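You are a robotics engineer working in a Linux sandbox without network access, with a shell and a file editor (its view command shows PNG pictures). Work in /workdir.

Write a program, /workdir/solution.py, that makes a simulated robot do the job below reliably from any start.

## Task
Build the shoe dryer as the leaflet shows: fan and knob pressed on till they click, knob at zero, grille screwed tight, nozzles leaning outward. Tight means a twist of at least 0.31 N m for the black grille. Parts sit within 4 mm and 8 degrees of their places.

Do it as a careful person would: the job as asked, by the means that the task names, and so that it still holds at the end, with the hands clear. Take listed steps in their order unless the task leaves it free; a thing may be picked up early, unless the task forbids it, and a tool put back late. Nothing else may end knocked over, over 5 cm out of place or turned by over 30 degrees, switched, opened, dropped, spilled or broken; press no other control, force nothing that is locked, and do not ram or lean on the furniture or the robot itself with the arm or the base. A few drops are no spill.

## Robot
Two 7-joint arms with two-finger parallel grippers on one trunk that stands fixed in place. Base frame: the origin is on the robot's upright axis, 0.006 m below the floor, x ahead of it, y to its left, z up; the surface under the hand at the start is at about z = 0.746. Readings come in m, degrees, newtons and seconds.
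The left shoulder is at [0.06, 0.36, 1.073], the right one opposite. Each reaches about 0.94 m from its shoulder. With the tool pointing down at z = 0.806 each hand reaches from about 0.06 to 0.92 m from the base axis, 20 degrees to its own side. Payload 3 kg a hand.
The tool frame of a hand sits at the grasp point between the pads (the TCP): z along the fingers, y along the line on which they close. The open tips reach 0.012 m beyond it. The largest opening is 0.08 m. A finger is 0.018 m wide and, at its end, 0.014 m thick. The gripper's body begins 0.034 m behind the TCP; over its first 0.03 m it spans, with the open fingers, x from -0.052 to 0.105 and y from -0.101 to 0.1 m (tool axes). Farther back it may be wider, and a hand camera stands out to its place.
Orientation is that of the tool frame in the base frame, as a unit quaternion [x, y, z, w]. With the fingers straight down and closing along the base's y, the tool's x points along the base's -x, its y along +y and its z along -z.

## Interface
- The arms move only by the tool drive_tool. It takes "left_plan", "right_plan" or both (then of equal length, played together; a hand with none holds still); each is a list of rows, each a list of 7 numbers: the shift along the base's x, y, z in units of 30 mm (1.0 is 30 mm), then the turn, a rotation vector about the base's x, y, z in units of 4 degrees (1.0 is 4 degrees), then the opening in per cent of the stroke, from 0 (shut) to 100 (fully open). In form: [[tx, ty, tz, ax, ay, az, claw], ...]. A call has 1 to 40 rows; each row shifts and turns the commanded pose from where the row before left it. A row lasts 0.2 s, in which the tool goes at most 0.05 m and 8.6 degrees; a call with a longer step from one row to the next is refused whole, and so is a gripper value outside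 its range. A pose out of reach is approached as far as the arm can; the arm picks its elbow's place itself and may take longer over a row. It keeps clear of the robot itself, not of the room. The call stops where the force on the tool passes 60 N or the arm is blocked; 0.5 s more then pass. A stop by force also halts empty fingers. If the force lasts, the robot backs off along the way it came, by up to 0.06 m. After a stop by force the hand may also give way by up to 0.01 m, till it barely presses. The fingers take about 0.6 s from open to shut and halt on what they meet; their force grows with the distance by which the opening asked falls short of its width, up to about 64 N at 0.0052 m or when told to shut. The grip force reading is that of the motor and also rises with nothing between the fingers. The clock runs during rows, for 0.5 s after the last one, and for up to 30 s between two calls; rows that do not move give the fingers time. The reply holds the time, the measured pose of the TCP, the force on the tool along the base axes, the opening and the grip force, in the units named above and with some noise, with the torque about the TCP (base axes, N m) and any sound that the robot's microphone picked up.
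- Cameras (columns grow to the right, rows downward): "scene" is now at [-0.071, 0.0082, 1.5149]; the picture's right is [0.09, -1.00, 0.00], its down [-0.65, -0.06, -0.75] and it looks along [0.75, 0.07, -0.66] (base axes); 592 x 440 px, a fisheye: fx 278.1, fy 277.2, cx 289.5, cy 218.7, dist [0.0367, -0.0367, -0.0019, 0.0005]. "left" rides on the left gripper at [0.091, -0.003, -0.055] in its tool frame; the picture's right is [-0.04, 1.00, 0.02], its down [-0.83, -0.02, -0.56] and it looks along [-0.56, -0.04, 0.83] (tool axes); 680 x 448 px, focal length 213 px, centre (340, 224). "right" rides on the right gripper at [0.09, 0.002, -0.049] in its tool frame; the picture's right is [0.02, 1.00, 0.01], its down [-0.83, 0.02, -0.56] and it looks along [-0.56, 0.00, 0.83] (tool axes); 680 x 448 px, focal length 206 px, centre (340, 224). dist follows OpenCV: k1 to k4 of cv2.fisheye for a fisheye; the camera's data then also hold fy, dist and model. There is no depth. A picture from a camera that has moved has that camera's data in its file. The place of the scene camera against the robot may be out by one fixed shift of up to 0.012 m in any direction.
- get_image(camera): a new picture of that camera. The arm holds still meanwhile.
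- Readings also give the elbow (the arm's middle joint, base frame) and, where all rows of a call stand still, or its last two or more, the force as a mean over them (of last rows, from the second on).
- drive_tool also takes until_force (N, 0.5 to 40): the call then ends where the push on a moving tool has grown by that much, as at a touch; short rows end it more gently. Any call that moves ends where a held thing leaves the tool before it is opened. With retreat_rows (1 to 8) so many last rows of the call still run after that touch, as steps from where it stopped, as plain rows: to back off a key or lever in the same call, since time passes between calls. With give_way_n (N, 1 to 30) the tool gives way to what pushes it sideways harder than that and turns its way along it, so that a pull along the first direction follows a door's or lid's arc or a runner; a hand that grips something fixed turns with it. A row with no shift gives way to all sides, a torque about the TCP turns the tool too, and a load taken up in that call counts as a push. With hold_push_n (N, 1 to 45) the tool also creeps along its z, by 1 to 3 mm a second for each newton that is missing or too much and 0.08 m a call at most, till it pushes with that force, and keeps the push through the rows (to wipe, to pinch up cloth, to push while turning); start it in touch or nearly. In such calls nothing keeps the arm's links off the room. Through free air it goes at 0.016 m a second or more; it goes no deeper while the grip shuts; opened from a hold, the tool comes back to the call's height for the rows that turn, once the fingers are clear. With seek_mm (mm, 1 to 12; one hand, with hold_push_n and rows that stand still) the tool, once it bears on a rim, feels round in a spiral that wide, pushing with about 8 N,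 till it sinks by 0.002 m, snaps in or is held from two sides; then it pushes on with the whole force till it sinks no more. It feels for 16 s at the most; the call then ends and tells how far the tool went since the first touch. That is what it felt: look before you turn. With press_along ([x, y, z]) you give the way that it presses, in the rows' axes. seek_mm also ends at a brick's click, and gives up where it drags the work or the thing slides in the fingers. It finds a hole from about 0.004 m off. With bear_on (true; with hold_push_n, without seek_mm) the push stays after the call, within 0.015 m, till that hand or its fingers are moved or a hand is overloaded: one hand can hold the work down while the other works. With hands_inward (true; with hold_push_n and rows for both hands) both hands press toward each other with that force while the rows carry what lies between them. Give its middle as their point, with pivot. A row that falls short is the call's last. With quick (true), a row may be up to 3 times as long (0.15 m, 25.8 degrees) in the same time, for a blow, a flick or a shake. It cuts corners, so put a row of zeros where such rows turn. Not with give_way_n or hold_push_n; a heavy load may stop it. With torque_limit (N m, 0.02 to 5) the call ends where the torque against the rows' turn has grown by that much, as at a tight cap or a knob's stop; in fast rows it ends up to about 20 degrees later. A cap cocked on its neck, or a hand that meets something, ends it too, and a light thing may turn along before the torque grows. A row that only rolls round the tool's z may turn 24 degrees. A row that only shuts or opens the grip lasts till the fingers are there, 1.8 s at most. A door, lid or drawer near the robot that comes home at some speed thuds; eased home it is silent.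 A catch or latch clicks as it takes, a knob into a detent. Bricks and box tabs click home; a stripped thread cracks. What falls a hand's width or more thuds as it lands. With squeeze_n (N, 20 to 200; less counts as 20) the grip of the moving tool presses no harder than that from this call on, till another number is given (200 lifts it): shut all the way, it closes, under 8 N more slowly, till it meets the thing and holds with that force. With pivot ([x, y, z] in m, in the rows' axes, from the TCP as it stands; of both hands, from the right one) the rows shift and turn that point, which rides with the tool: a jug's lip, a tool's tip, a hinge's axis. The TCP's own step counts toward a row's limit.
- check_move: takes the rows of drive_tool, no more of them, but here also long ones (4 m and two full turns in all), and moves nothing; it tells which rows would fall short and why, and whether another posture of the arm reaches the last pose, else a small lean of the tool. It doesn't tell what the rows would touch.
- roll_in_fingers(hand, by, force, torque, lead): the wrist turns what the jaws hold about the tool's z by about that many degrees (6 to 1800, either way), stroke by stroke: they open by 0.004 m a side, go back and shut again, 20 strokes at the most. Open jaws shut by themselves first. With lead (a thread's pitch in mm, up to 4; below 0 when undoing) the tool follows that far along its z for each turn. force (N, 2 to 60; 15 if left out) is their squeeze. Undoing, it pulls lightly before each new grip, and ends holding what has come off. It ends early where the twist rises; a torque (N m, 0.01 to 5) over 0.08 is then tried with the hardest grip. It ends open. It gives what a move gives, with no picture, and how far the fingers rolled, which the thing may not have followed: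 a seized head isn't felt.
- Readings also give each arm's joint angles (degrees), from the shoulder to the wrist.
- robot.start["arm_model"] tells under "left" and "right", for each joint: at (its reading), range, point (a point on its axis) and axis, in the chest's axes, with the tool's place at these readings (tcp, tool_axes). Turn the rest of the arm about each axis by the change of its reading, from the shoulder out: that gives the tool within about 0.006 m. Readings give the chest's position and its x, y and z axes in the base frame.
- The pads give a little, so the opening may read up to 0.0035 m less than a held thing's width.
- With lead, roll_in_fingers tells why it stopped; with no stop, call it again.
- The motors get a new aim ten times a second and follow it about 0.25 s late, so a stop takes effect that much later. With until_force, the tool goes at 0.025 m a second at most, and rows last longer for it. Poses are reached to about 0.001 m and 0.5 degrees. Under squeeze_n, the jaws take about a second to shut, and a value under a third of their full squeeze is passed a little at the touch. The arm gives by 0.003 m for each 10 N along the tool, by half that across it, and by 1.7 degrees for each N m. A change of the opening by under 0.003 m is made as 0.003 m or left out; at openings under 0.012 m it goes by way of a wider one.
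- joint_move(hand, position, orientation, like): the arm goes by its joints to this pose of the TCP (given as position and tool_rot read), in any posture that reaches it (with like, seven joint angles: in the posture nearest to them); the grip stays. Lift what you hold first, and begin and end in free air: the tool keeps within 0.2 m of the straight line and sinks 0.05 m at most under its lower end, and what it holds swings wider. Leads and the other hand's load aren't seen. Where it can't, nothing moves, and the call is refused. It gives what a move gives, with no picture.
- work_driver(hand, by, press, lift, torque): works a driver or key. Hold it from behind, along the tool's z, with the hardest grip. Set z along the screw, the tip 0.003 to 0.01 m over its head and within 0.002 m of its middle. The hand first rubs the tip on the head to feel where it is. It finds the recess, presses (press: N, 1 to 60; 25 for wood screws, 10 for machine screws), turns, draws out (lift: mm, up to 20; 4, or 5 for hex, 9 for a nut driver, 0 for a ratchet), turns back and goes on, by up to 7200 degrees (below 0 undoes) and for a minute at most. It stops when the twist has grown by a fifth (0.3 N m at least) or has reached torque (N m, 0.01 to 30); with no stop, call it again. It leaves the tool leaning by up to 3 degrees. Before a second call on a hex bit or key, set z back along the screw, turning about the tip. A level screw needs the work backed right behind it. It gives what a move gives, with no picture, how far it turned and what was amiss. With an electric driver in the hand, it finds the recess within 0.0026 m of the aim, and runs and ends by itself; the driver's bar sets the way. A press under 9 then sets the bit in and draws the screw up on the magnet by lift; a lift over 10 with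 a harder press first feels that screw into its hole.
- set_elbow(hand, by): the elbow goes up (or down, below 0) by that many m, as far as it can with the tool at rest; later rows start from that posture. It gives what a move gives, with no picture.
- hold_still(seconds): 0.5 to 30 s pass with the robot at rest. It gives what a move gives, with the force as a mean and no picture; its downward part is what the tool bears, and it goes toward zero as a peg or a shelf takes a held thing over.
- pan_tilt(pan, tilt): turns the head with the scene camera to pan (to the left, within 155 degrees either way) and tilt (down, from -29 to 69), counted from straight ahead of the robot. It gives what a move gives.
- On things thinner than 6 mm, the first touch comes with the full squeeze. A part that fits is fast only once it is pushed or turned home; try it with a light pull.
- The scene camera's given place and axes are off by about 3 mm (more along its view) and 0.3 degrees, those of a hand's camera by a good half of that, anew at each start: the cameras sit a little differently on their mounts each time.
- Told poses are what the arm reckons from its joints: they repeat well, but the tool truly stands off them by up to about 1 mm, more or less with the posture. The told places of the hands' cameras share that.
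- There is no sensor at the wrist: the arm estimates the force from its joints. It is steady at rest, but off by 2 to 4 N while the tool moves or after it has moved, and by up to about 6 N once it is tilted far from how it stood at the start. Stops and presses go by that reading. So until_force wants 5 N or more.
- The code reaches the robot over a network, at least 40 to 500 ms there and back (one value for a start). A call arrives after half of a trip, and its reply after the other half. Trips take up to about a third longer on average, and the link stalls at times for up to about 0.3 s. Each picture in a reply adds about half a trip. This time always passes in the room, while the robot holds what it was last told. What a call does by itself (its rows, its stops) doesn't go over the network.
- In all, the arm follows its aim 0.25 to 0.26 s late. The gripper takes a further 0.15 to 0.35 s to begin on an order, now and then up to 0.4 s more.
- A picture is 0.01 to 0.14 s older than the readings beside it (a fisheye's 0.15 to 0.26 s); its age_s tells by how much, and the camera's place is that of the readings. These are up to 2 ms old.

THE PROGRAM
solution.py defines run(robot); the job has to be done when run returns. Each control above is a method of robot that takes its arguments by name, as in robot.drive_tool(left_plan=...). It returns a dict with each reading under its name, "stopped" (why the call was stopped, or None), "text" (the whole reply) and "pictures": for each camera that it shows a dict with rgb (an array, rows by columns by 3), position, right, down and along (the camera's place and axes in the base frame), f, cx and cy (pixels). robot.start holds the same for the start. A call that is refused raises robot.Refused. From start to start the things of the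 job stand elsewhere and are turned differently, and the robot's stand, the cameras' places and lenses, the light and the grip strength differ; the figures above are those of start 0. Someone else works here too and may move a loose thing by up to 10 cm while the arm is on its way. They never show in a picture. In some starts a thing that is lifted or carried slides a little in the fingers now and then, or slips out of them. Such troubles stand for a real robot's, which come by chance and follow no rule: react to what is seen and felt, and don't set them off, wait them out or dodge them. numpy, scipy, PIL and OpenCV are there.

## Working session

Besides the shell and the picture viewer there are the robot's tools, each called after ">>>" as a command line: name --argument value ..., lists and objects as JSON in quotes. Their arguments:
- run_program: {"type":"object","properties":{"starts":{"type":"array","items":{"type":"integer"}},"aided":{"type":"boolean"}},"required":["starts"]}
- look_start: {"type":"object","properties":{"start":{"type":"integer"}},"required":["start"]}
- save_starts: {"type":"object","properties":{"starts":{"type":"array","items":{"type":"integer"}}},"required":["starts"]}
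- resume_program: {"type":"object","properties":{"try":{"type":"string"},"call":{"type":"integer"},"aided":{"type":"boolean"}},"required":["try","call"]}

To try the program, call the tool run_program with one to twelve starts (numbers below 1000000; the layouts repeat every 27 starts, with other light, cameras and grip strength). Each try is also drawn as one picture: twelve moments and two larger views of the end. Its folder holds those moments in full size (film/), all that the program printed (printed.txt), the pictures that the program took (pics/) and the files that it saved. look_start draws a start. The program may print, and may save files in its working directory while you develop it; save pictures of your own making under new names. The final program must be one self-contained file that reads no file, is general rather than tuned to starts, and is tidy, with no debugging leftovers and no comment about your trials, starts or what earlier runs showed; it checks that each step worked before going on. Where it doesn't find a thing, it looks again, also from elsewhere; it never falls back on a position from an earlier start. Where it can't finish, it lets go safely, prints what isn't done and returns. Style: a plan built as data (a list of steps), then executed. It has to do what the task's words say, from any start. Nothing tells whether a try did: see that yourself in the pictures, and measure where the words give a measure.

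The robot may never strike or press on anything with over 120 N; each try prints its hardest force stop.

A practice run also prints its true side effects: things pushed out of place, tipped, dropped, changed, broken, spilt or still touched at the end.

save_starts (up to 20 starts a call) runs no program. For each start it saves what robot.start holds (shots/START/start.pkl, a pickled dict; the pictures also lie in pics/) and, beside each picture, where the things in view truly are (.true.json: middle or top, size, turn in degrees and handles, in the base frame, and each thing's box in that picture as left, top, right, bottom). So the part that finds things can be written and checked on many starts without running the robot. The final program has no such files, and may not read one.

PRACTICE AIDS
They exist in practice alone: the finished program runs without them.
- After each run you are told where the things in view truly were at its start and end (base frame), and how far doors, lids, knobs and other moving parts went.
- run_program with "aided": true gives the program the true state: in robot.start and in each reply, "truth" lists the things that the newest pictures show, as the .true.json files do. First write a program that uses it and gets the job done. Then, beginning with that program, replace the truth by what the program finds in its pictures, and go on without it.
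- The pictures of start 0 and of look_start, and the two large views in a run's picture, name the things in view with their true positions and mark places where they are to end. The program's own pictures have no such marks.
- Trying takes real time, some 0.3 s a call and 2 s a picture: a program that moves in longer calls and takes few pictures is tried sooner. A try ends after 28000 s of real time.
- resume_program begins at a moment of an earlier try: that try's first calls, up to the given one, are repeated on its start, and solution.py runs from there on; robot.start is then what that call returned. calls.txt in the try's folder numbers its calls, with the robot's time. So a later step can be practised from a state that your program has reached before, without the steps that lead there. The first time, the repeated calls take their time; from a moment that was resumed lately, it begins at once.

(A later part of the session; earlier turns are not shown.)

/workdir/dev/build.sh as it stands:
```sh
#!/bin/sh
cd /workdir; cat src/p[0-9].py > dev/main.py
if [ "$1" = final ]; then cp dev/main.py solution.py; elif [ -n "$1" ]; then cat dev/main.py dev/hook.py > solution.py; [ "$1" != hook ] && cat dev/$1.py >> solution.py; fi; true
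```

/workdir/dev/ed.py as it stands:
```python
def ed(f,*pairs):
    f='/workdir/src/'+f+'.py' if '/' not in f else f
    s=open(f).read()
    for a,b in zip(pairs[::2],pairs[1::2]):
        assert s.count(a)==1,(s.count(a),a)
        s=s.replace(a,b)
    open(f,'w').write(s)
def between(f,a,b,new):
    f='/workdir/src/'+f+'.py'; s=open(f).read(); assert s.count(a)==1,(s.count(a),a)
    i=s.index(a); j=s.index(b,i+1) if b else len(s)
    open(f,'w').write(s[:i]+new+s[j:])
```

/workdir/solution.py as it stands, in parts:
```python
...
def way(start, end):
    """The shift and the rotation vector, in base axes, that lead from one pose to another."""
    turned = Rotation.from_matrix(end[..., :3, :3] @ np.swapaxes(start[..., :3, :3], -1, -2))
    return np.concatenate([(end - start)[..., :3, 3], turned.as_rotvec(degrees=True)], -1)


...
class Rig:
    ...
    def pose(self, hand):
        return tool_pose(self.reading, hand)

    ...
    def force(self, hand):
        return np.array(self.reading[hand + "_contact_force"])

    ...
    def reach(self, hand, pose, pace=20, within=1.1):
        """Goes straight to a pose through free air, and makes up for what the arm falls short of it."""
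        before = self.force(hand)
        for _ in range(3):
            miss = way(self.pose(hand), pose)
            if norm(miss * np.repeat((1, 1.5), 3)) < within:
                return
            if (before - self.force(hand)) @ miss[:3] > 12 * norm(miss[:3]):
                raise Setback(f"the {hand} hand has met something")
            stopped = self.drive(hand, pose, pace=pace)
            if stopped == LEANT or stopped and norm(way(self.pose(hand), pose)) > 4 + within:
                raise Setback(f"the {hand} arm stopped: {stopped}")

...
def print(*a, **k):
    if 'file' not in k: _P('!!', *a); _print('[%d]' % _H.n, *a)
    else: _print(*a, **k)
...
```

```bash
cd /workdir && sed -n 135,420p src/p4.py
```

```text
                  like=np.insert(posture(hand, pose)[0], 2, 0).tolist())
        self.aim[hand] = self.pose(hand)

    def travel(self, hand, goal, terrain, load=(), within=2):
        """Goes up, over the terrain and down to the goal. load: points of what the hand holds, in the tool frame."""
        points = np.concatenate([finger_points(self.opening(hand)), finger_points(self.asked[hand]), BODY_POINTS, *load])
        path = terrain.path(hand, self.pose(hand), goal, points, bool(load))
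        if terrain.headroom(moved(self.pose(hand), points), 24) < 10:
            self.drive(hand, path[0], pace=25)
        for stretch in np.array_split(path, len(path) // 14 + 1):
            stopped = self.drive(hand, *stretch)
            self.raise_elbow(hand)
            if stopped and norm(way(self.pose(hand), stretch[-1])) > 15:
                raise Setback(f"the {hand} arm stopped: {stopped}")
        self.reach(hand, within_reach(hand, goal), pace=30, within=within)


# -------------------------------------------------------------------------------------------- what is on the table

BOARD = 8    # the thickness of the boards that most parts stand on
SURE = 0.33  # the likeness from which a thing counts as seen
# Where a hand looks at first: from the base ahead and to its own side, the tool's turn and tilt, and its distance.
SURVEY = ((0, 30, 70, 15, 230), (-20, 0, -20, -25, 230), (0, 60, -125, 0, 220),
          (20, 330, -85, 12, 290), (20, 330, 0, 15, 290), (40, 330, 60, 0, 280))


class Scene:
    """Finds the base, the leaflet and the parts, and keeps track of them."""

    def __init__(self, rig):
        self.rig, self.base, self.leaflet = rig, None, None
        self.table = 741.0
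        self.home = np.eye(4)  # under the base as it was found, with x along that of its axes which leads ahead
        self.shapes, self.loose, self.seated = {}, [], {}
        self.bumps = []      # where the fingers have met something that was not seen
        self.astray = False  # whether the base has left its place, so that the dryer may stand anywhere

    def things(self, *without):
        return [t for t in (self.base, self.leaflet, *self.loose, *self.seated.values()) if t and t not in without]

    def terrain(self, *without, plus=(), level=None):
        level = max(thing.top for thing in self.things()) if self.astray else level or self.table
        return Terrain([*self.things(*without), *plus], level, self.bumps, self.home)

    def seat(self, step, about=0):
        return self.base.pose @ shift(*np.multiply(step.seat, self.base.shape.scale)) @ turn(z=about)

    def seats(self, step):
        """All the poses in which the step's part sits as the leaflet shows."""
        shape, seats = self.shapes[step.kind], self.seat(step, step.turns)
        return np.concatenate([seats, seats @ shape.about_middle(turn(*OVERTURNED))]) if shape.kind.reversible else seats

    def carriers(self, step):
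        """The base and any part that the step's part goes onto, which is taken to stand square till a picture tells."""
        found = [self.base]
        for below in PLAN:
            if below.name == step.onto:
                part = self.seated[below.name]
                part.pose = min(self.seats(below), key=lambda seat: norm(way(seat, part.pose)))
                found.append(part)
        return found

    def free_places(self, parts, aside):
        """Poses in which such parts rest on the bare table in front of the base, about so far to either side."""
        shape, rests = parts[0].shape, []
        for pose in [*turn(*np.transpose(shape.kind.rests[:3] + (OVERTURNED,) * shape.kind.reversible)),
                     *(shift(*-part.pose[:3, 3]) @ part.pose for part in map(levelled, parts) if not propped(part))]:
            rests += [pose] * all(angle(pose[2], rest[2]) > 15 for rest in rests)
        turned = (turn(z=np.arange(0, 360, 30))[:, None] @ rests).reshape(-1, 4, 4) @ shift(*-shape.middle)
        turned = shift(z=self.table - moved(turned, shape.corners)[..., 2].min(1)) @ turned
        spots = lattice(range(-300, -200, 30), range(-180, 181, 30), 0)
        cost = abs(abs(spots[:, 1]) - aside) + 3 * np.maximum(abs(spots[:, 1]) + spots[:, 0] + 120, 0)
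        spots = moved(self.home, spots) * (1, 1, 0)
        taken = np.concatenate([moved(t.pose, t.shape.skin[:500]) for t in self.things()] + self.bumps) * (1, 1, 0)
        cost += 600 * ramp(cKDTree(taken).query(spots)[0], 140, 30) ** 2 + 0.2 * abs(spots[:, 1])
        return (shift(*spots[np.argsort(cost)[:2]].T)[:, None] @ turned).reshape(-1, 4, 4)

    def missing(self):
        wanted = [step.kind for step in PLAN if step.name not in self.seated]
        return [kind for kind in KINDS for _ in range(wanted.count(kind) - sum(t.shape.name == kind for t in self.loose))]

    def fly(self, hand, pose):
        """Takes an empty hand to a pose, high enough for things that have not been found if the arm can rise so far."""
        try:
            self.rig.travel(hand, pose, self.terrain(level=self.table + 150), within=15)
        except Setback as setback:
            if SHORT not in str(setback) or not self.shapes:
                raise
            self.rig.travel(hand, pose, self.terrain(), within=15)

    def park(self, hand):
        pose = parked(hand, self.home)
        if norm(way(self.rig.pose(hand), pose)) > 30:
            self.fly(hand, pose @ turn(z=posture(hand, self.rig.pose(hand))[0][5] - posture(hand, pose)[0][5]))
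            self.rig.straighten(hand, pose)

    def look_at(self, hand, x, y, about, tilt, distance):
        """A picture of a spot on the table from as near to the given viewpoint as the hand can get."""
        self.park(OTHER[hand])
        inward, up, turned = lattice(np.linspace(-0.6, 0.6, 49), range(0, 200, 20), (-40, -20, 0, 20, 40)).T
        spots = (x, y) + np.outer(inward, shoulder(hand)[:2] - (x, y))
        poses = shift(*spots.T, self.table + up) @ turn(z=about + turned) @ turn(y=180 - tilt) @ shift(z=-distance)
        (joints, strain), terrain = posture(hand, poses), self.terrain()
        points = moved(poses, np.concatenate([finger_points(80)[::4], BODY_POINTS]))
        clearance = np.minimum(terrain.headroom(points, 60), terrain.arm_headroom(hand, joints))
        free = (clearance > 30) & terrain.has_room(hand, joints) & (poses[:, 0, 3] > 340)
        cost = np.where(free, strain + 15 * abs(inward) + 0.02 * up + 0.05 * abs(turned), np.inf)
        if cost.min() < np.inf:
            self.rig.asked[hand] = 80
            self.fly(hand, poses[cost.argmin()])
        return self.rig.look(hand)

    def plausible(self, thing):
        """Whether a thing can be there: the leaflet behind the base, a part on the table or the base and clear of the leaflet."""
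        if thing.shape.name in ("base", "leaflet"):
            return not self.base or moved(inv(thing.pose), self.base.middle)[0, 0] < -130

        def within(pose, middle, reach):
            return (abs(moved(inv(pose), thing.middle)[0, :2] - middle) < reach).all()

        high = thing.foot > self.table + 30
        return (within(self.home, (-35, 0), (415, 650)) and within(self.base.pose, 0, 130 if high else 95) == high
                and not (self.leaflet and within(self.leaflet.pose, (210, 0), (200, 225))))

    def search(self, shape, views, area, levels, spread=(3, 3, 3, 4, 4, 10), anyhow=False, rounds=3):
        """The thing of this shape, not yet known, that the views show best; None if they show none."""
        known, found = self.things(), [(0, None)]
        for count in range(rounds + 2 * anyhow):
            if max(score for score, _ in found) < 1.6 * SURE:
                guesses = list(filter(self.plausible, sightings(shape, views, known, area, levels, count >= rounds)))
                fits = [recognise(guess, views, known, spread) for guess in guesses[:10 if count == 1 else 4]]
                found += [(score, thing) for score, thing in fits if self.plausible(thing)]
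        score, thing = max(found, key=lambda pair: pair[0])
        return thing if score > SURE * (0.7 if shape.name == "base" else 1) else None

    def find_leaflet(self, views):
        (x, y, _), before, self.leaflet = self.base.middle, self.leaflet, None
        self.leaflet = self.search(Shape("leaflet", 1), views, ((x + 100, x + 550), (y - 500, y + 700)), [self.table + 7],
                                   (14, 14, 2, 0.3, 0.3, 4), rounds=6) or before

    def overview(self):
        """Finds the base and the leaflet roughly, from high above the near side of the table."""
        for hand in HANDS:
            self.rig.drive(hand, shift(z=max(0, 1100 - self.rig.pose(hand)[2, 3])) @ self.rig.pose(hand))
        for ahead, aside in ((480, 220), (540, 300), (430, 170), (520, 180)):
            for hand in HANDS:
                self.fly(hand, shift(ahead, aside * SIDE[hand], 1130) @ turn(y=168))
            views, self.base, self.leaflet = [self.rig.look(hand) for hand in HANDS], None, None
            base = self.search(Shape("base", 0.96), views, ((350, 1000), (-500, 600)), [self.table], (8, 8, 6, 0, 0, 8))
            if base:
                self.base = calibrate(base, views, [])
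                self.table = self.base.pose[2, 3]
                self.find_leaflet(views)
            if self.leaflet:
                return
        if not self.base:
            raise Setback("the base is not to be seen")

    def survey(self):
        """Looks over the whole table, measures the base and the cameras, and finds the parts."""
        self.loose = []
        self.overview()
        x, y, _ = self.base.middle
        self.home = max(self.base.pose @ turn(z=(0, 90, 180, 270)), key=lambda pose: pose[0, 0])
        views = [self.look_at(hand, x + ahead, y + aside * SIDE[hand], about * SIDE[hand], tilt, distance)
                 for hand in HANDS for ahead, aside, about, tilt, distance in SURVEY]
        self.base = calibrate(as_marked(self.base, views, [], lambda twin: 0), views, [])
        above = [view for view in views if abs(view.tool[1, 3] - y) < 180]
        if any((likeness(self.base, [view], []) or 1) < 0.15 for view in above):
            raise Setback("the pictures do not agree on the base")
        self.shapes = {kind: Shape(kind, self.base.shape.scale) for kind in KINDS}
        self.table = self.base.pose[2, 3]
        self.find_leaflet(views)
        self.find_missing(views, ((x - 350, x + 400), (y - 650, y + 650)))
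        self.base = calibrate(self.base, views, self.loose)
        self.table = self.base.pose[2, 3]

    def find_missing(self, views, area, anyhow=False):
        """Adds the parts that the views show; anyhow: also those that lie askew or on the base."""
        levels = [self.table, self.table + BOARD, self.table + 60 * self.base.shape.scale][:2 + anyhow]
        for kind in self.missing():
            thing = self.search(self.shapes[kind], views, area, levels, anyhow=anyhow)
            if thing:
                self.loose.append(thing)

    def look_around(self, spot, step=None, anyhow=False, hand=None):
        """Looks at a spot from three sides and brings up to date what is known of the things around it."""
        x, y = spot[:2]
        hand = hand or ("left" if y > 0 else "right")
        views = [self.look_at(hand, x, y, about * SIDE[hand], 12, RANDOM.uniform(210, 280))
                 for about in RANDOM.uniform(-105, -65) + np.array([0, 75, 150])]
        for thing in self.things(self.leaflet):
            distance = norm(thing.middle[:2] - (x, y))
            least = SURE * (0.55 if thing not in self.loose else 1.6 if distance < 20 else 0.9)
            if distance < 200 and not self.follow(thing, views, [], least):
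                self.lose(thing, views)
        if step and step.kind in self.missing() and norm(self.seat(step)[:2, 3] - (x, y)) < 140:
            self.find_seated(step, views)
        self.find_missing(views, ((x - 250, x + 250), (y - 250, y + 250)), anyhow)

    def lose(self, thing, views):
        """Forgets a part that is gone. The base is looked for nearby."""
        if thing is self.base:
            (x, y, _), seated = thing.middle, self.seated
            self.base, self.seated = None, {}
            found = self.search(thing.shape, views, ((x - 200, x + 200), (y - 200, y + 200)), [thing.foot], (8, 8, 1, 0, 0, 8))
            self.base, self.seated = thing, seated
            if found:
                self.put(thing, found.pose)
        elif thing.shape.name not in ("fan", "filter", "grille") or "grille" not in self.seated:
            self.loose = [t for t in self.loose if t is not thing]
            self.seated = {name: t for name, t in self.seated.items() if t is not thing}

    def find_seated(self, step, views):
        """Takes the step's part as seated if the views show it in its seat."""
        guess = Thing(self.shapes[step.kind], self.seat(step, step.turns[0]))
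        score, thing = recognise(guess, views, self.things(), (1, 1, 3, 1, 1, 5))
        if score > SURE and norm(thing.middle[:2] - guess.middle[:2]) < 4:
            self.seated.setdefault(step.name, thing)

    def put(self, thing, pose):
        if thing is self.base:
            self.astray = False
            for seated in self.seated.values():
                seated.pose = pose @ inv(thing.pose) @ seated.pose
        thing.pose = pose

    def follow(self, thing, views, held, least):
        """Corrects the pose of a thing by a little. False where the views don't show it there."""
        others, anchor = [*self.things(thing), *held], None
        if thing is self.base:
            spread = (3, 3, 0.3, 0.01, 0.01, 2)
        elif thing in self.loose:
            spread = (2.5, 2.5, 0.6, 0.3, 0.3, 4)
        else:
            spread, anchor = (0.4, 0.4, 2, 0.6, 0.6, 2), thing.pose @ shift(z=thing.shape.middle[2] * (1 - thing.pose[2, 2]))
        again = fit(thing, views, others, spread, anchor)
        score = likeness(again, views, others, coloured=0.5 * (thing in self.loose or thing.foot > self.base.top))
        if score is not None and score > least:
            self.put(thing, again.pose)
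        return score is None or score > least


# ------------------------------------------------------------------------------------------------------- the job

STROKE = 80  # of a rake


class Job:
    """Carries out the steps of the plan."""

    def __init__(self, robot):
        self.rig = Rig(robot)
        self.scene = Scene(self.rig)
        self.grips, self.done, self.setbacks = {}, set(), dict.fromkeys(PLAN, 0)
        self.holder = None   # the hand that holds a part
        self.held = None     # that part, with its pose in the tool frame
        self.picked = None   # the same part as it stood before
        self.concern = None  # the spot to look at after a setback
        self.aside = []      # the things that have been put out of the way, each with the action
        self.unseen = []     # the kinds of part that the last search did not find
        self.sunk = 0        # how far the thread has drawn its part down

    def run(self):
        for step in iter(self.next_step, None):
            try:
                self.prepare(step, self.setbacks[step])
                if step is self.next_step():
                    self.carry_out(step)
            except Setback as setback:
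                print(f"{step.name}: {setback}")
                self.scene.astray |= STRUCK in str(setback) and bool(self.scene.shapes)
                self.setbacks[step] += 1
                if self.setbacks[step] > 11:
                    return

    def next_step(self):
        self.done &= set(self.scene.seated)
        return next((step for step in PLAN if step.name not in self.done), None)

    def find_base(self):
        """Looks for a base that has left its place, while a hand that holds a part waits aside."""
        scene = self.scene
        if scene.astray and self.held:
            self.carry(parked(self.holder, scene.home) @ self.held.pose)
        for _ in range(3):
```

```bash
cd /workdir && sed -n 420,760p src/p4.py
```

```text
        for _ in range(3):
            if scene.astray:
                scene.look_around(scene.base.middle, hand=OTHER.get(self.holder))
        scene.astray = False

    def withdraw(self):
        for action in (self.find_base, self.let_go, *(lambda hand=hand: self.scene.park(hand) for hand in HANDS)):
            try:
                action()
            except Setback as setback:
                print(f"withdrawing: {setback}")

    def prepare(self, step, setbacks):
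        """Frees the hands and makes sure that the parts are known."""
        scene, concern = self.scene, self.concern
        if setbacks:
            self.withdraw()
            self.find_base()
            self.let_go()
        if not scene.shapes:
            scene.survey()
        if concern is not None:
            scene.look_around(concern, step, anyhow=setbacks > 0)
        self.concern = None
        for ahead, aside in ((0, 0), (0, -300), (0, 300), (-200, -200), (-200, 200), (150, -450), (0, 500)):
            at_hand = step.name in scene.seated or any(thing.shape.name == step.kind for thing in scene.loose)
            if at_hand and scene.missing() in ([], self.unseen):
                break
            scene.look_around(moved(scene.home, (ahead, aside, 0))[0], step, anyhow=True)
        self.unseen = scene.missing()

    def carry_out(self, step):
        for _ in range(8):
            if step.name not in self.scene.seated:
                part, moves = self.route(step)
                for move in moves:
                    getattr(self, move.action)(step, move, part)
        if step.name not in self.scene.seated:
            raise Setback("the part was set down too often")
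        getattr(self, step.finish)(step, self.scene.seated[step.name])
        self.done.add(step.name)
        self.concern, self.rig.clicked = None, False
        if not self.next_step():
            self.scene.look_around(self.scene.base.middle)

    # Choosing the moves

    def grips_of(self, shape):
        if shape.name not in self.grips:
            self.grips[shape.name] = Grips(shape)
        return self.grips[shape.name]

    def pick_costs(self, parts, *without):
        terrains = (self.scene.terrain(part, *without, level=min(part.foot, self.scene.table + BOARD)) for part in parts)
        return np.concatenate([self.grips_of(p.shape).costs([p.pose], t, from_above) for p, t in zip(parts, terrains)])

    def in_the_way(self, parts, further=True):
        """Yields the things that bar the most open grip on any of these parts, and then those that hem them in."""
        scene = self.scene
        near = [t for t in (*scene.loose, scene.base) if t not in parts and min(norm(t.middle - p.middle) for p in parts) < 350]
        free = self.pick_costs(parts, *near)
        bars = [np.isinf(self.pick_costs(parts, *(t for t in near if t is not thing))) for thing in near]
        best = np.argmin(free + sum(bar * (8 if t in (scene.base, *dict(self.aside)) else 4) for t, bar in zip(near, bars)))
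        barring = [thing for thing, bar in zip(near, bars) if bar.flat[best] and free.flat[best] < np.inf]
        yield from barring
        for thing in barring if further else ():
            yield from self.in_the_way([thing], further=False)

    def forethought(self, step):
        """Yields the things that have to be moved while the dryer is still low."""
        scene, to_come = self.scene, [s for s in PLAN if s.name not in self.scene.seated]
        parts = [Thing(scene.shapes[s.kind], scene.seat(s, s.turns[0])) for s in to_come]
        bare, built = scene.terrain(*scene.loose), scene.terrain(*scene.loose, plus=parts)
        if any(Router(self.grips_of(p.shape), "insert", [p.pose], bare).cost.min() > 3 for s, p in zip(to_come, parts) if s.onto):
            yield scene.base
        for part in scene.loose if parts[to_come.index(step)].top > scene.base.top + 50 else ():
            now, later = (self.grips_of(part.shape).costs([part.pose], terrain, from_above).min() for terrain in (bare, built))
            if later >= max(4, now + 1) and self.setbacks[step] < 5:
                yield part
                yield from self.in_the_way([part])

    def route(self, step):
        """The thing to take next for this step and the moves to make with it."""
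        scene, shape = self.scene, self.scene.shapes[step.kind]
        parts = [thing for thing in scene.loose if thing.shape is shape]
        if not parts:
            raise Setback("the part is not to be seen")
        for found in filter(None, map(self.way_aside, self.forethought(step))):
            return found
        router = Router(self.grips_of(shape), "insert", scene.seats(step), scene.terrain())
        turns = Rotation.random(400, random_state=RANDOM).as_rotvec(degrees=True)
        heights = np.linspace(scene.table + 210, max(scene.table + 210, *(t.top + 90 for t in scene.things())), len(turns))
        in_air = shift(450, np.clip(scene.home[1, 3] / 2, -50, 120), heights) @ turn(*turns.T) @ shift(*-shape.middle)
        on_table = scene.free_places(parts, 0)
        return router.route(parts, self.pick_costs(parts), on_table, in_air) or self.make_room(parts)

    def make_room(self, parts):
        scene, away = self.scene, -np.sign(parts[0].middle[1])
        beside = norm(parts[0].middle - scene.base.middle) < 280
        for thing in [*self.in_the_way(parts), *parts] + [scene.base] * int(beside):
            found = self.way_aside(thing, away)
            if found:
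                return found
        self.concern, self.aside, scene.bumps = parts[0].middle, [], []
        scene.loose.remove(parts[0])
        raise Setback("no hand can bring the part to its seat")

    def way_aside(self, thing, side=0):
        """What to take hold of and the moves that bring a thing toward the free front of the table, if there are any."""
        is_base = thing is self.scene.base
        found = self.by_sliding(side) if is_base else self.by_carrying(thing) or self.by_dragging(thing)
        if not found or self.aside.count((thing, found[1][-1].action)) > 1 + 2 * abs(side) * is_base:
            return None
        self.aside.append((thing, found[1][-1].action))
        return found

    def by_sliding(self, side):
        """The base is drawn forward, and a little to the given side, by a socket or by a duct that stands in one."""
        scene, base = self.scene, self.scene.base
        ahead, aside, _ = moved(inv(scene.home), base.middle)[0]
        handles = [base, *(thing for thing in scene.seated.values() if thing.shape.kind.reversible)]
        costs = [self.pick_costs([t])[0] + self.grips_of(t.shape).askew + (t.top - base.top) / 20 for t in handles]
        handle, total = min(zip(handles, costs), key=lambda pair: pair[1].min())
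        h, g = np.unravel_index(total.argmin(), total.shape)
        for across in (35 * side * (side * aside < 50), 0):
            slide = scene.home @ shift(-45, across) @ inv(scene.home)
            free = Terrain(scene.loose, scene.table).headroom(moved(slide @ base.pose, base.shape.skin), 2) >= 0
            if free and ahead > -65 - 60 * abs(side) and total.min() < np.inf:
                return handle, [Move("draw", HANDS[h], g, slide @ handle.pose)]
        return None

    def in_one_grip(self, part, action, places, terrain):
        router = Router(self.grips_of(part.shape), action, places, terrain)
        total = self.pick_costs([part])[0] + router.cost
        h, g = np.unravel_index(total.argmin(), total.shape)
        return (part, [Move("pick", HANDS[h], g, part.pose), *router.chain[h, g]]) if total.min() < np.inf else None

    def by_carrying(self, part):
        return self.in_one_grip(part, "set_down", self.scene.free_places([part], 150), self.scene.terrain())

    def by_dragging(self, part):
        """The drag after which a part is easiest to take, be it with the things around it or once they are gone."""
        scene, tools = self.scene, pokes(part)
        if part.top > scene.table + 62 or self.pick_costs([part]).min() < np.inf:
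            return None
        terrains = scene.terrain(part, level=part.foot), scene.terrain(*scene.things(scene.leaflet), level=part.foot)
        offsets = np.concatenate([np.zeros((1, 3)), *(circle(length, 0, 16) for length in (30, 50, 70, 100))])
        swept = moved(part.pose, part.shape.skin[:300]) + np.multiply.outer((0.25, 0.5, 0.75, 1), offsets[:, None])
        offsets = offsets[(terrains[0].headroom(swept, 2).min(0) > -3) | ~offsets.any(1)]
        picks = [self.grips_of(part.shape).costs(shift(*offsets.T) @ part.pose, t, from_above).min((1, 2)) for t in terrains]
        costs = np.minimum(picks, 12).sum(0) + norm(offsets, axis=1) / 100
        for offset in offsets[np.argsort(costs)[:(costs < costs[0]).sum()]]:
            total = 5 * tools[:, 2, 2] + [sum(terrains[0].cost(hand, at, np.zeros(len(at))) for at in (tools, shift(*offset) @ tools))
                                          for hand in HANDS]
            if total.min() < np.inf:
                h, g = np.unravel_index(total.argmin(), total.shape)
                return part, [Move("drag", HANDS[h], g, shift(*offset) @ part.pose)]
        return self.by_raking(part)

    def by_raking(self, part):
        """A part beyond reach is drawn in with the far end of a long one."""
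        scene, outward = self.scene, min((part.middle - shoulder(hand) for hand in HANDS), key=norm)
        rakes = [thing for thing in scene.loose if thing.top > scene.table + 90 and thing is not part]
        heading = turn(z=np.degrees(np.arctan2(outward[1], outward[0])))
        beyond, lean, about = lattice((35, 50, 65, 95), (30, 45, 60), range(0, 360, 90)).T
        poses = shift(*part.middle) @ heading @ shift(beyond) @ turn(y=-lean) @ turn(z=about)
        terrain = scene.terrain(plus=[Thing(thing.shape, shift(*STROKE * share * heading[:3, 0]) @ thing.pose)
                                      for thing in scene.things(part, scene.leaflet) for share in (0.33, 0.67, 1)])
        for rake in sorted(rakes, key=lambda thing: -thing.top) if norm(outward) > 900 else ():
            skins = moved(poses, rake.shape.skin[:600])
            rise = 4 - terrain.headroom(skins, 6)
            places = (shift(z=rise) @ poses)[skins[..., 2].min(1) + rise < part.top - 12]
            found = len(places) and self.in_one_grip(rake, "rake", places, terrain)
            if found:
                return found
        return None

    def best_grip(self, part):
        """The hand and the grip with which to work on a part where it is."""
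        grips = self.grips_of(part.shape)
        total = self.pick_costs([part])[0] + grips.askew + grips.poorness
        if total.min() == np.inf:
            raise Setback("no hand gets at the part")
        h, g = np.unravel_index(total.argmin(), total.shape)
        return HANDS[h], g

    # Keeping an eye on things

    @property
    def carried(self):
        return Thing(self.held.shape, self.rig.pose(self.holder) @ self.held.pose)

    @property
    def least(self):
        """The likeness wanted of a close picture. It sinks for a step that keeps failing, as it may in deep shadow."""
        return SURE * (0.55 - 0.35 * ramp(self.setbacks[self.next_step()], 1, 5))

    def check_hold(self):
        self.concern = self.carried.middle
        if self.rig.opening(self.holder) < 5:
            self.holder = self.held = None
            raise Setback(DROPPED)

    def follow_held(self, view, strained=False):
        """Measures how the part sits in the fingers. strained: it has borne a load and may well have slid."""
        self.check_hold()
        part, tool, others = self.carried, self.rig.pose(self.holder), self.scene.things()
        steady = fit(part, [view], others, (0.3, 0.7, 0.2, 0.3, 0.1, 0.7), tool)
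        slid, sunk = (fit(Thing(part.shape, raised(tool, -drop) @ self.held.pose), [view], others, (3, 0.7, 4, 1, 6, 1.5), tool)
                      for drop in (0, 14))
        scores = [likeness(thing, [view], others, coloured=0) or SURE for thing in (steady, slid, sunk)]
        if scores[2] > scores[1] + 0.06:
            slid, scores[1] = sunk, scores[2]
        spots = [view.pixel(moved(view.inward @ thing.pose, part.shape.core)) for thing in (steady, slid)]
        if max(scores) < 0.9 * self.least:
            raise Setback("the part does not sit in the fingers as it should")
        has_slid = scores[1] > scores[0] + 0.06 and np.percentile(norm(spots[1] - spots[0], axis=1), 80) > 3 * (not strained)
        part = slid if has_slid else steady
        try:
            self.check_marks(part, view, others)
        finally:
            self.held.pose = inv(tool) @ part.pose

    def check_marks(self, part, view, others):
        before, part.pose = part.pose, as_marked(part, [view], others, lambda twin: 0.04 * (twin is part)).pose
        if norm(way(before, part.pose)[3:]) > 22:
            self.concern = None
            raise Setback(f"the {part.shape.name} is turned another way than it seemed")

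    def watch(self, hand, *things):
        """Takes a picture and follows the held part and these things in it."""
        view = self.rig.look(hand)
        if self.held:
            self.follow_held(view)
        for thing in things:
            self.concern = thing.middle
            if not self.scene.follow(thing, [view], [self.carried] if self.held else [], self.least):
                self.scene.astray = thing is self.scene.base
                raise Setback(f"the {thing.shape.name} is not where it was")
            if thing in self.scene.loose:
                self.check_marks(thing, view, self.scene.things(thing))
        return view

    # Handling a part

    def approach(self, hand, part, grip, opening):
        """Brings the open fingers down to a grip on the part. Returns by how much they have stopped short."""
        rig, scene = self.rig, self.scene
        watched = [scene.base] * (part in scene.seated.values()) + [part]
        self.concern = part.middle
        scene.park(OTHER[hand])
        rig.asked[hand] = opening
        rise = max(part.top - (part.pose @ grip)[2, 3], 0)
        rig.travel(hand, raised(part.pose @ grip, rise + 35), scene.terrain())
        self.watch(hand, *watched)
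        rig.reach(hand, within_reach(hand, raised(part.pose @ grip, rise + 18)))
        for _ in range(2):
            short = rig.lower(hand, part.pose @ grip)
            if short < 2:
                break
        self.watch(hand, *watched)
        return short

    def close_on(self, hand, width):
        self.rig.grip(hand, 0)
        if not -5.5 < self.rig.opening(hand) - width < 3:
            self.rig.grip(hand, width + Grips.SLACK)
            raise Setback("the fingers did not close on the part")

    def take_hold(self, hand, part, g):
        rig, grips = self.rig, self.grips_of(part.shape)
        try:
            short = self.approach(hand, part, grips.poses[g], grips.openings[g])
            tips = moved(rig.pose(hand), finger_points(rig.opening(hand)))
            if short > np.clip((part.top - tips[:, 2].min()) / 2.5, 4, 8):
                self.scene.bumps.append(tips[tips[:, 2] < tips[:, 2].min() + 3])
                raise Setback("the fingers met something on the way down")
            rig.reach(hand, shift(z=short + 0.5 if short > 1.5 else 0) @ part.pose @ grips.poses[g], pace=5)
            if short < 1.5:
                rig.idle[hand] = rig.weigh(hand)
            self.close_on(hand, grips.widths[g])
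        except Setback as setback:
            if LEANT in str(setback):
                self.scene.bumps.append(self.scene.terrain().lowest_of_arm(hand, rig.pose(hand)))
            self.back_out(hand, part)
            raise

    def back_out(self, hand, part):
        height = part.top + 35 - self.rig.pose(hand)[2, 3]
        if height > 3:
            self.rig.drive(hand, within_reach(hand, raised(self.rig.pose(hand), height)), pace=12)

    def lift_off(self, hand, part):
        """Opens the fingers and lifts them off the part."""
        rig = self.rig
        rig.bear(hand, 0)
        rig.grip(hand, rig.opening(hand) + Grips.SLACK + 1)
        self.back_out(hand, part)

    def release(self):
        """Leaves the held part where it is, and returns it."""
        self.rig.bear(self.holder, 0)
        hand, part = self.holder, self.held
        part.pose = self.carried.pose
        self.holder = self.held = None
        self.lift_off(hand, part)
        return part

    def carry(self, place):
        """Takes the held part to a pose in free air."""
        try:
            self.rig.travel(self.holder, place @ inv(self.held.pose), self.scene.terrain(),
                            [moved(self.held.pose, self.held.shape.skin[:400])])
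        finally:
            self.check_hold()

    def let_go(self):
        """Puts a part that is still held down on the table, in the way that takes the least tipping."""
        if not self.held:
            return
        self.check_hold()
        hand, places = self.holder, self.scene.free_places([self.picked], 0)
        tools = places @ inv(self.held.pose)
        cost = self.scene.terrain().cost(hand, shift(z=3) @ tools, np.full(len(tools), self.rig.opening(hand) + Grips.SLACK))
        place = places[np.argmin(np.minimum(cost, 50) + 5 * tools[:, 2, 2])]
        self.carry(shift(z=30) @ place)
        self.rig.lower(hand, shift(z=-10) @ place @ inv(self.held.pose))
        self.scene.loose.append(self.release())
        self.scene.look_around(self.scene.loose[-1].middle, anyhow=True)

    # The moves

    def pick(self, step, move, part):
        rig, hand = self.rig, move.hand
        self.take_hold(hand, part, move.grip)
        self.scene.loose.remove(part)
        self.picked = Thing(part.shape, part.pose)
        on_peg = part.shape.kind.hollow and abs(part.pose[2, 2]) > 0.9 and part.foot > self.scene.table + BOARD / 2
        self.holder, self.held, part.pose = hand, part, inv(rig.pose(hand)) @ part.pose
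        start = rig.pose(hand)
        if not self.lifts_alone(hand) and on_peg:
```

```bash
cd /workdir && sed -n '760,$p' src/p4.py; sed -n 1,70p src/p1.py
```

```text
        if not self.lifts_alone(hand) and on_peg:
            self.work_off(hand, start)

    def lifts_alone(self, hand):
        """Lifts the held part by more than a peg's height. The weight and the wood grain tell if its board comes along."""
        rig, before = self.rig, self.watch(hand)
        rig.reach(hand, shift(z=17) @ rig.pose(hand), pace=6, within=3)
        load, stays = (rig.idle[hand] - rig.weigh(hand))[2], ground_stays(self.picked, before, self.watch(hand))
        return load < 1.7 + 5 * stays

    def work_off(self, hand, start):
        """Rocks a part that sits tight on its peg slowly about its foot, so that the board's weight draws the peg out."""
        rig, foot, width = self.rig, shift(*self.picked.pose[:2, 3], self.picked.foot), self.rig.opening(hand)
        leans = shift(z=13) @ foot @ turn(*np.outer(self.picked.pose[:3, 0], (0, 5, -5, 0))) @ inv(foot) @ start
        board = self.scene.table + BOARD
        for count in range(1, 21):
            rig.reach(hand, leans[0], pace=6, within=3)
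            rig.drive(hand, *leans, pace=0.5)
            slipping = rig.opening(hand) < width - 1.5
            if slipping or count % 5 == 0:
                alone = self.lifts_alone(hand)
                self.follow_held(rig.look(hand), strained=True)
                if alone and self.carried.foot > board + 18:
                    return
                if slipping or self.carried.foot < self.picked.foot + 23:
                    break
        back = shift(*(self.picked.pose - self.carried.pose)[:2, 3], min(0, board + 5 - self.carried.foot))
        rig.drive(hand, back @ rig.pose(hand), pace=3, until_force=10)
        self.release()
        raise Setback("the part is not yet off its peg")

    def draw(self, step, move, handle):
        """Slides the base over the table."""
        rig, hand, base = self.rig, move.hand, self.scene.base
        self.take_hold(hand, handle, move.grip)
        start = rig.pose(hand)
        rig.drive(hand, move.place @ inv(handle.pose) @ start, pace=5, until_force=25)
        self.scene.put(base, shift(*(rig.pose(hand) - start)[:2, 3]) @ base.pose)
        self.lift_off(hand, handle)
        self.scene.look_around(base.middle)

    def drag(self, step, move, part):
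        """Slides a part that can't be gripped over the table, under the shut fingertips, as long as they stay on it."""
        rig, hand = self.rig, move.hand
        self.approach(hand, part, inv(part.pose) @ shift(z=-4) @ pokes(part)[move.grip], 0)
        rig.push(hand, 8)
        stretch, level = shift(*(move.place - part.pose)[:2, 3] / 5), rig.pose(hand)[2, 3]
        for _ in range(5):
            rig.drive(hand, stretch @ rig.pose(hand), pace=3, hold_push_n=8, press_along=[0, 0, -1])
            if rig.pose(hand)[2, 3] < level - BOARD - 2:
                break
            part.pose = stretch @ part.pose
        self.back_out(hand, part)
        self.scene.look_around(part.middle, anyhow=True)

    def rake(self, step, move, part):
        """Lowers the held part behind another one and draws it toward the shoulder."""
        rig, hand = self.rig, move.hand
        inward = (shoulder(hand) - move.place[:3, 3])[:2]
        self.carry(shift(z=40) @ move.place)
        self.watch(hand)
        rig.lower(hand, move.place @ inv(self.held.pose))
        rig.drive(hand, shift(*STROKE * inward / norm(inward)) @ rig.pose(hand), pace=3, until_force=15)
        self.let_go()
        self.scene.look_around(move.place[:2, 3] + STROKE * inward / norm(inward), anyhow=True)

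    def set_down(self, step, move, part):
        rig, hand = self.rig, move.hand
        self.carry(shift(z=25) @ move.place)
        self.watch(hand)
        tool = move.place @ inv(self.held.pose)
        rig.reach(hand, shift(z=14) @ tool)
        rig.lower(hand, shift(z=-8) @ tool)
        self.scene.loose.append(self.release())
        part.pose = shift(z=part.foot - self.scene.table if part.foot > self.scene.table + 4 else 0) @ move.place
        expected = part.middle
        self.watch(hand, part)
        if norm(part.middle - expected) > 4:
            self.scene.look_around(part.middle, anyhow=True)

    def hand_over(self, step, move, part):
        rig, giver, taker, grips = self.rig, self.holder, move.hand, self.grips_of(part.shape)
        grip = grips.poses[move.grip]
        self.scene.park(taker)
        self.carry(shift(y=120 * SIDE[giver]) @ move.place)
        self.watch(giver)
        rig.asked[taker] = grips.openings[move.grip] + 6
        rig.travel(taker, move.place @ grip @ shift(z=-50), self.scene.terrain())
        try:
            rig.reach(giver, move.place @ inv(self.held.pose))
            for back in (-25, 0):
                self.check_hold()
                seen = fit(self.carried, [rig.look(taker)], [], (1.5, 1.5, 1.5, 1, 1, 1))
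                rig.reach(taker, seen.pose @ grip @ shift(z=back), pace=8)
            self.close_on(taker, grips.widths[move.grip])
            self.holder, part.pose = taker, inv(rig.pose(taker)) @ seen.pose
            rig.grip(giver, rig.opening(giver) + 16)
        finally:
            free = giver if self.holder == taker else taker
            rig.drive(free, rig.pose(free) @ shift(z=-55), pace=12)
            for hand in (giver, taker):
                rig.drive(hand, shift(y=80 * SIDE[hand]) @ rig.pose(hand))
            self.scene.park(free)
        self.watch(taker)

    def insert(self, step, move, part):
        """Brings the part over its seat and lowers it in, with new tries close by where it stays on the rim."""
        rig, scene, hand = self.rig, self.scene, move.hand
        carrier = scene.carriers(step)[-1]
        local, depth = inv(carrier.pose) @ move.place, step.depth * part.shape.scale
        self.carry(shift(z=max(depth + 22, scene.base.top + 12 - scene.seat(step)[2, 3])) @ move.place)
        rig.clicked = False
        for attempt in range(30 if step.onto else 5):
            self.watch(hand, *scene.carriers(step))
            tool = shift(*RANDOM.normal(0, 0.8 * ramp(attempt, 1, 4), 2)) @ carrier.pose @ local @ inv(self.held.pose)
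            rig.reach(hand, shift(z=depth + 5) @ tool, pace=10)
            if attempt:
                if self.goes_in(step, hand, tool, max(0.62 * depth, depth - 4)):
                    break
                rig.drive(hand, shift(z=depth + 5 - rig.height(hand, tool)) @ rig.pose(hand), pace=5, until_force=8)
        else:
            raise Setback("the part does not go in")
        height = max(0, rig.height(hand, tool))
        scene.seated[step.name] = self.release()
        part.pose = shift(z=height) @ carrier.pose @ local
        self.gauge(step, hand, part)

    def goes_in(self, step, hand, tool, rim):
        """Lowers the tool to a pose. Returns whether the part has passed the rim without tipping in the fingers."""
        rig, axis = self.rig, self.held.pose[:3, 2]
        if rig.lower(hand, shift(z=-7) @ tool) - 7 > rim and not step.onto:
            rig.push(hand, 8, seek_mm=4)
            rig.bear(hand, 0)
        self.check_hold()
        if rig.height(hand, tool) < -5:
            raise Setback("the part meets no seat")
        for force in (12, 20, 30, None) if rig.height(hand, tool) < rim else ():
            if step.onto:
                self.follow_held(rig.look(hand), strained=True)
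            if angle(axis, self.held.pose[:3, 2]) > 6:
                break
            if not force or step.finish != "rest" or rig.height(hand, tool) < (2.2 if step.onto else 1.3):
                return True
            rig.bear(hand, force)
        return False

    # Finishing a step

    def gauge(self, step, hand, part):
        """Sees how high a part stands in its seat."""
        scene = self.scene
        view, others = self.watch(hand, scene.base), scene.things(part)
        heights = np.arange(0, step.depth, 1.5) + scene.seat(step)[2, 3] - part.foot
        part.pose = max(shift(z=heights) @ part.pose, key=lambda pose: (
            likeness(Thing(part.shape, pose), [view], others, coloured=0) or 0) - 0.001 * pose[2, 3])
        if not scene.follow(part, [view], [], self.least):
            raise Setback("the part is not in its seat")
        if step.kind == "knob":
            self.check_marks(part, view, others)

    def set_pointer(self, step, knob):
        """Turns the knob in its seat till it points as the leaflet shows."""
        for tries_left in (3, 2, 1, 0):
            error = way(knob.pose, self.scene.seat(step, step.turns[0]))[5]
            if abs(error) < 5.5 - tries_left:
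                return
            if tries_left:
                hand, g = self.best_grip(knob)
                self.take_hold(hand, knob, g)
                grip = inv(knob.pose) @ self.rig.pose(hand)
                poses = knob.pose @ turn(z=np.linspace(0, error, 12)) @ grip
                self.rig.play(hand, way(poses[:-1], poses[1:]), torque_limit=0.4)
                knob.pose = self.rig.pose(hand) @ inv(grip)
                self.lift_off(hand, knob)
                self.gauge(step, hand, knob)
        raise Setback("the knob does not point at zero")

    def rest(self, step, part):
        """Makes sure that the part is right down in its seat."""
        for force in (15, 30, 45, None):
            if part.foot - self.scene.seat(step)[2, 3] < 2.5:
                return
            if force:
                hand, g = self.best_grip(part)
                self.take_hold(hand, part, g)
                self.rig.bear(hand, force)
                self.lift_off(hand, part)
                self.gauge(step, hand, part)
        raise Setback("the part does not go right down")

    def click(self, step, part):
        """Presses on the part with shut fingers till it clicks."""
        rig, grips = self.rig, self.grips_of(part.shape)
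        if rig.clicked:
            return
        hand, g = self.best_grip(part)
        tips = moved(grips.poses[g], finger_points(0.0))
        lowest = tips[tips[:, 2] < tips[:, 2].min() + 1].mean(0)
        self.approach(hand, part, shift(*2 * part.shape.middle - lowest - (0, 0, 1)) @ grips.poses[g], 0)
        pressed = sum((rig.bear(hand, force) for force in (15, 30, 42, 52) if not rig.clicked), np.zeros(6))
        rig.play(hand, [-pressed / 3] * 3)
        self.lift_off(hand, part)
        if not rig.clicked:
            raise Setback("there was no click")
        self.gauge(step, hand, part)

    def click_at_zero(self, step, knob):
        for action in (self.set_pointer, self.click, self.set_pointer):
            action(step, knob)

    def screw(self, step, part):
        """Turns the part clockwise, as far as the wrist goes with each grip, till it is tight."""
        rig, grips = self.rig, self.grips_of(part.shape)
        straight = np.flatnonzero(grips.askew < 0.01)
        for _ in range(7):
            ways = [(LIMITS[hand][1, 5] - joints[5], hand, g) for hand in HANDS for g in straight
                    for joints, strain in [posture(hand, part.pose @ grips.poses[g])] if strain < np.inf]
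            if not ways:
                raise Setback("no hand gets at the part")
            room, hand, g = max(ways, key=lambda w: w[0] + 200 * np.sign(SIDE[w[1]] * (part.middle[1] + 20)))
            self.take_hold(hand, part, g)
            rig.push(hand, 20)
            start = rig.pose(hand)
            tight = rig.twist(hand, min(room, 240)) and rig.twist(hand, 14)
            self.sunk += (start - rig.pose(hand))[2, 3]
            part.pose = rig.pose(hand) @ inv(start) @ part.pose
            self.lift_off(hand, part)
            if tight and self.sunk > 1.2:
                return
        raise Setback("the thread does not take")


def run(robot):
    job = Job(robot)
    job.run()
    job.withdraw()
    left = [step.name for step in PLAN if step.name not in job.done]
    print("Not done: " + ", ".join(left) if left else "The shoe dryer is built.")
"""Builds the shoe dryer of the leaflet.

Every thing is found by fitting its shape to the pictures of the hand cameras. For each step of PLAN a grip is
chosen that suits both where the part lies and where it goes, if need be by way of the table or the other hand.
Lengths are in mm, angles in degrees, and poses are 4 x 4 matrices in the robot's base frame.
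"""
from copy import copy
from dataclasses import dataclass
from functools import cached_property, reduce
from itertools import product

import cv2
import numpy as np
from numpy.linalg import inv, norm
from scipy.spatial import ConvexHull, cKDTree
from scipy.spatial.transform import Rotation


# ------------------------------------------------------------------------------------------------------ the plan

@dataclass(frozen=True)
class Step:
    name: str
    kind: str
    seat: tuple           # the middle of the part's underside on the dryer's base, whose dial is at -y
    depth: float          # how far the part slides in before it sits
    turns: tuple          # the turns on the base that are all as the leaflet shows
    finish: str = "rest"  # rest, click, click_at_zero or screw
    onto: str = None      # the step whose part carries this one, where that is not the base


ANY_TURN = tuple(range(0, 360, 15))
PLAN = [
    Step("fan", "fan", (0, 0, 30.4), 10.7, ANY_TURN, "click"),
    Step("filter", "filter", (0, 0, 60), 9.3, ANY_TURN),
    Step("grille", "grille", (0, 0, 61), 8.3, ANY_TURN, "screw"),
    Step("knob", "knob", (0, -83, 60.5), 8.7, (0,), "click_at_zero"),
    Step("first cartridge", "cartridge", (-86, 0, 26), 34, ANY_TURN),
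    Step("second cartridge", "cartridge", (86, 0, 26), 34, ANY_TURN),
    Step("first long duct", "long duct", (-86, 76, 60), 22, (0, 180)),
    Step("second long duct", "long duct", (86, 76, 60), 22, (0, 180)),
    Step("first high nozzle", "nozzle", (86, 76, 180), 20, (0,), onto="second long duct"),
    Step("second high nozzle", "nozzle", (-86, 76, 180), 20, (180,), onto="first long duct"),
    Step("first short duct", "short duct", (-86, -76, 60), 22, (0, 180)),
    Step("second short duct", "short duct", (86, -76, 60), 22, (0, 180)),
    Step("first low nozzle", "nozzle", (86, -76, 120), 20, (0,), onto="second short duct"),
    Step("second low nozzle", "nozzle", (-86, -76, 120), 20, (180,), onto="first short duct"),
]


class Setback(Exception):
    """Something did not go as planned: the step has to look again and start over."""


# ------------------------------------------------------------------------------------------------------ geometry

RANDOM = np.random.default_rng(0)


def frame(change):
    """Poses from rows of three shifts and a rotation vector."""
    change = np.asarray(change, float)
    pose = np.tile(np.eye(4), change.shape[:-1] + (1, 1))
    turned = Rotation.from_rotvec(change[..., 3:].reshape(-1, 3), degrees=True).as_matrix()
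    pose[..., :3, :3] = turned.reshape(change.shape[:-1] + (3, 3))
    pose[..., :3, 3] = change[..., :3]
    return pose


def shift(x=0, y=0, z=0):
```

```bash
cd /workdir/dev && python3 - <<'E'
from ed import *
ed('p4','''        before = self.force(hand)
        for _ in range(3):
            miss = way(self.pose(hand), pose)''','''        for tried in range(3):
            miss = way(self.pose(hand), pose)''',
'''            if (before - self.force(hand)) @ miss[:3] > 12 * norm(miss[:3]):''','''            if tried and -self.force(hand) @ miss[:3] > 12 * norm(miss[:3]):''')
E
./build.sh final; cd /workdir; wc solution.py; python3 - <<'E'
import ast,re
src=open('/workdir/solution.py').read()
t=ast.parse(src)
names=set()
for n in ast.walk(t):
    if isinstance(n,(ast.FunctionDef,ast.ClassDef)): names.add(n.name)
    if isinstance(n,(ast.Import,ast.ImportFrom)):
        for a in n.names: names.add(a.asname or a.name)
for n in t.body:
    if isinstance(n,ast.Assign):
        for x in ast.walk(n.targets[0]):
            if isinstance(x,ast.Name): names.add(x.id)
for n in sorted(names):
    c=len(re.findall(r'\b'+n+r'\b',src))
    if c<2: print('unused?',n,c)
print(max(len(l) for l in src.splitlines()))
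print([l for l in src.splitlines() if 'print(' in l or 'open(' in l or 'pickle' in l or 'truth' in l or 'imwrite' in l])
E
grep -n "#" solution.py | cut -c1-200
```

```text
  1978  12312 104000 solution.py
134
['                print(f"{step.name}: {setback}")', '                print(f"withdrawing: {setback}")', '    print("Not done: " + ", ".join(left) if left else "The shoe dryer is built.")']
19:# ------------------------------------------------------------------------------------------------------ the plan
25:    seat: tuple           # the middle of the part's underside on the dryer's base, whose dial is at -y
26:    depth: float          # how far the part slides in before it sits
27:    turns: tuple          # the turns on the base that are all as the leaflet shows
28:    finish: str = "rest"  # rest, click, click_at_zero or screw
29:    onto: str = None      # the step whose part carries this one, where that is not the base
55:# ------------------------------------------------------------------------------------------------------ geometry
156:# ---------------------------------------------------------------------------------------------------- the things
215:    rests: tuple = ((0, 0, 0),)  # the turns in which it lies on a table
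216:    alike: tuple = ()            # turns that leave its outline much the same
217:    marks: tuple = ()            # patterns of light points and dark points, any of which may be in view
218:    told_apart: tuple = ()       # the turns that only the marks tell apart
219:    holds: tuple = ()            # middle of the hold, width, how far the fingertips pass it, turns of the jaws, poorness
220:    swing: float = 180           # how far it may stand turned, either way
221:    reversible: bool = False     # whether either end may go in
222:    hollow: bool = False         # whether it may stand on a peg
320:# -------------------------------------------------------------------------------------------------------- vision
442:        seen = seen[np.unique(view.pixel(points[seen]) // 2 @ (1, 1000), return_index=True)[1]]  # each spot counts once
693:# ------------------------------------------------------------------------------------------------------ the arms
699:# Joints 1, 2, 4, 5, 6 and 7, all counted right-handed; joint 3 stays at zero. The limits keep clear of singular postures.
702:# Boxes in the tool frame: a finger from its pad outward; the body, the camera and the wrist.
707:PLATE = np.array([((-45, 60, -180), (45, 120, 40))])  # the forearm's inner side, in the frame of joint 5
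877:# ---------------------------------------------------------------------------------------------- grips and routes
933:    action: str        # pick, set_down, hand_over, insert, draw, drag or rake
936:    place: np.ndarray  # the part's pose
985:# ----------------------------------------------------------------------------------------------------- the robot
998:        self.aim = {hand: self.pose(hand) for hand in HANDS}  # the commanded pose, which the measured one wavers about
999:        self.idle = {hand: np.zeros(3) for hand in HANDS}     # what the force reads without a touch
1133:# -------------------------------------------------------------------------------------------- what is on the table
1135:BOARD = 8    # the thickness of the boards that most parts stand on
1136:SURE = 0.33  # the likeness from which a thing counts as seen
1137:# Where a hand looks at first: from the base ahead and to its own side, the tool's turn and tilt, and its distance.
1148:        self.home = np.eye(4)  # under the base as it was found, with x along that of its axes which leads ahead
1150:        self.bumps = []      # where the fingers have met something that was not seen
1151:        self.astray = False  # whether the base has left its place, so that the dryer may stand anywhere
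1359:# ------------------------------------------------------------------------------------------------------- the job
1361:STROKE = 80  # of a rake
1371:        self.holder = None   # the hand that holds a part
1372:        self.held = None     # that part, with its pose in the tool frame
1373:        self.picked = None   # the same part as it stood before
1374:        self.concern = None  # the spot to look at after a setback
1375:        self.aside = []      # the things that have been put out of the way, each with the action
1376:        self.unseen = []     # the kinds of part that the last search did not find
1377:        self.sunk = 0        # how far the thread has drawn its part down
1446:    # Choosing the moves
1587:    # Keeping an eye on things
1644:    # Handling a part
1731:    # The moves
1887:    # Finishing a step
```

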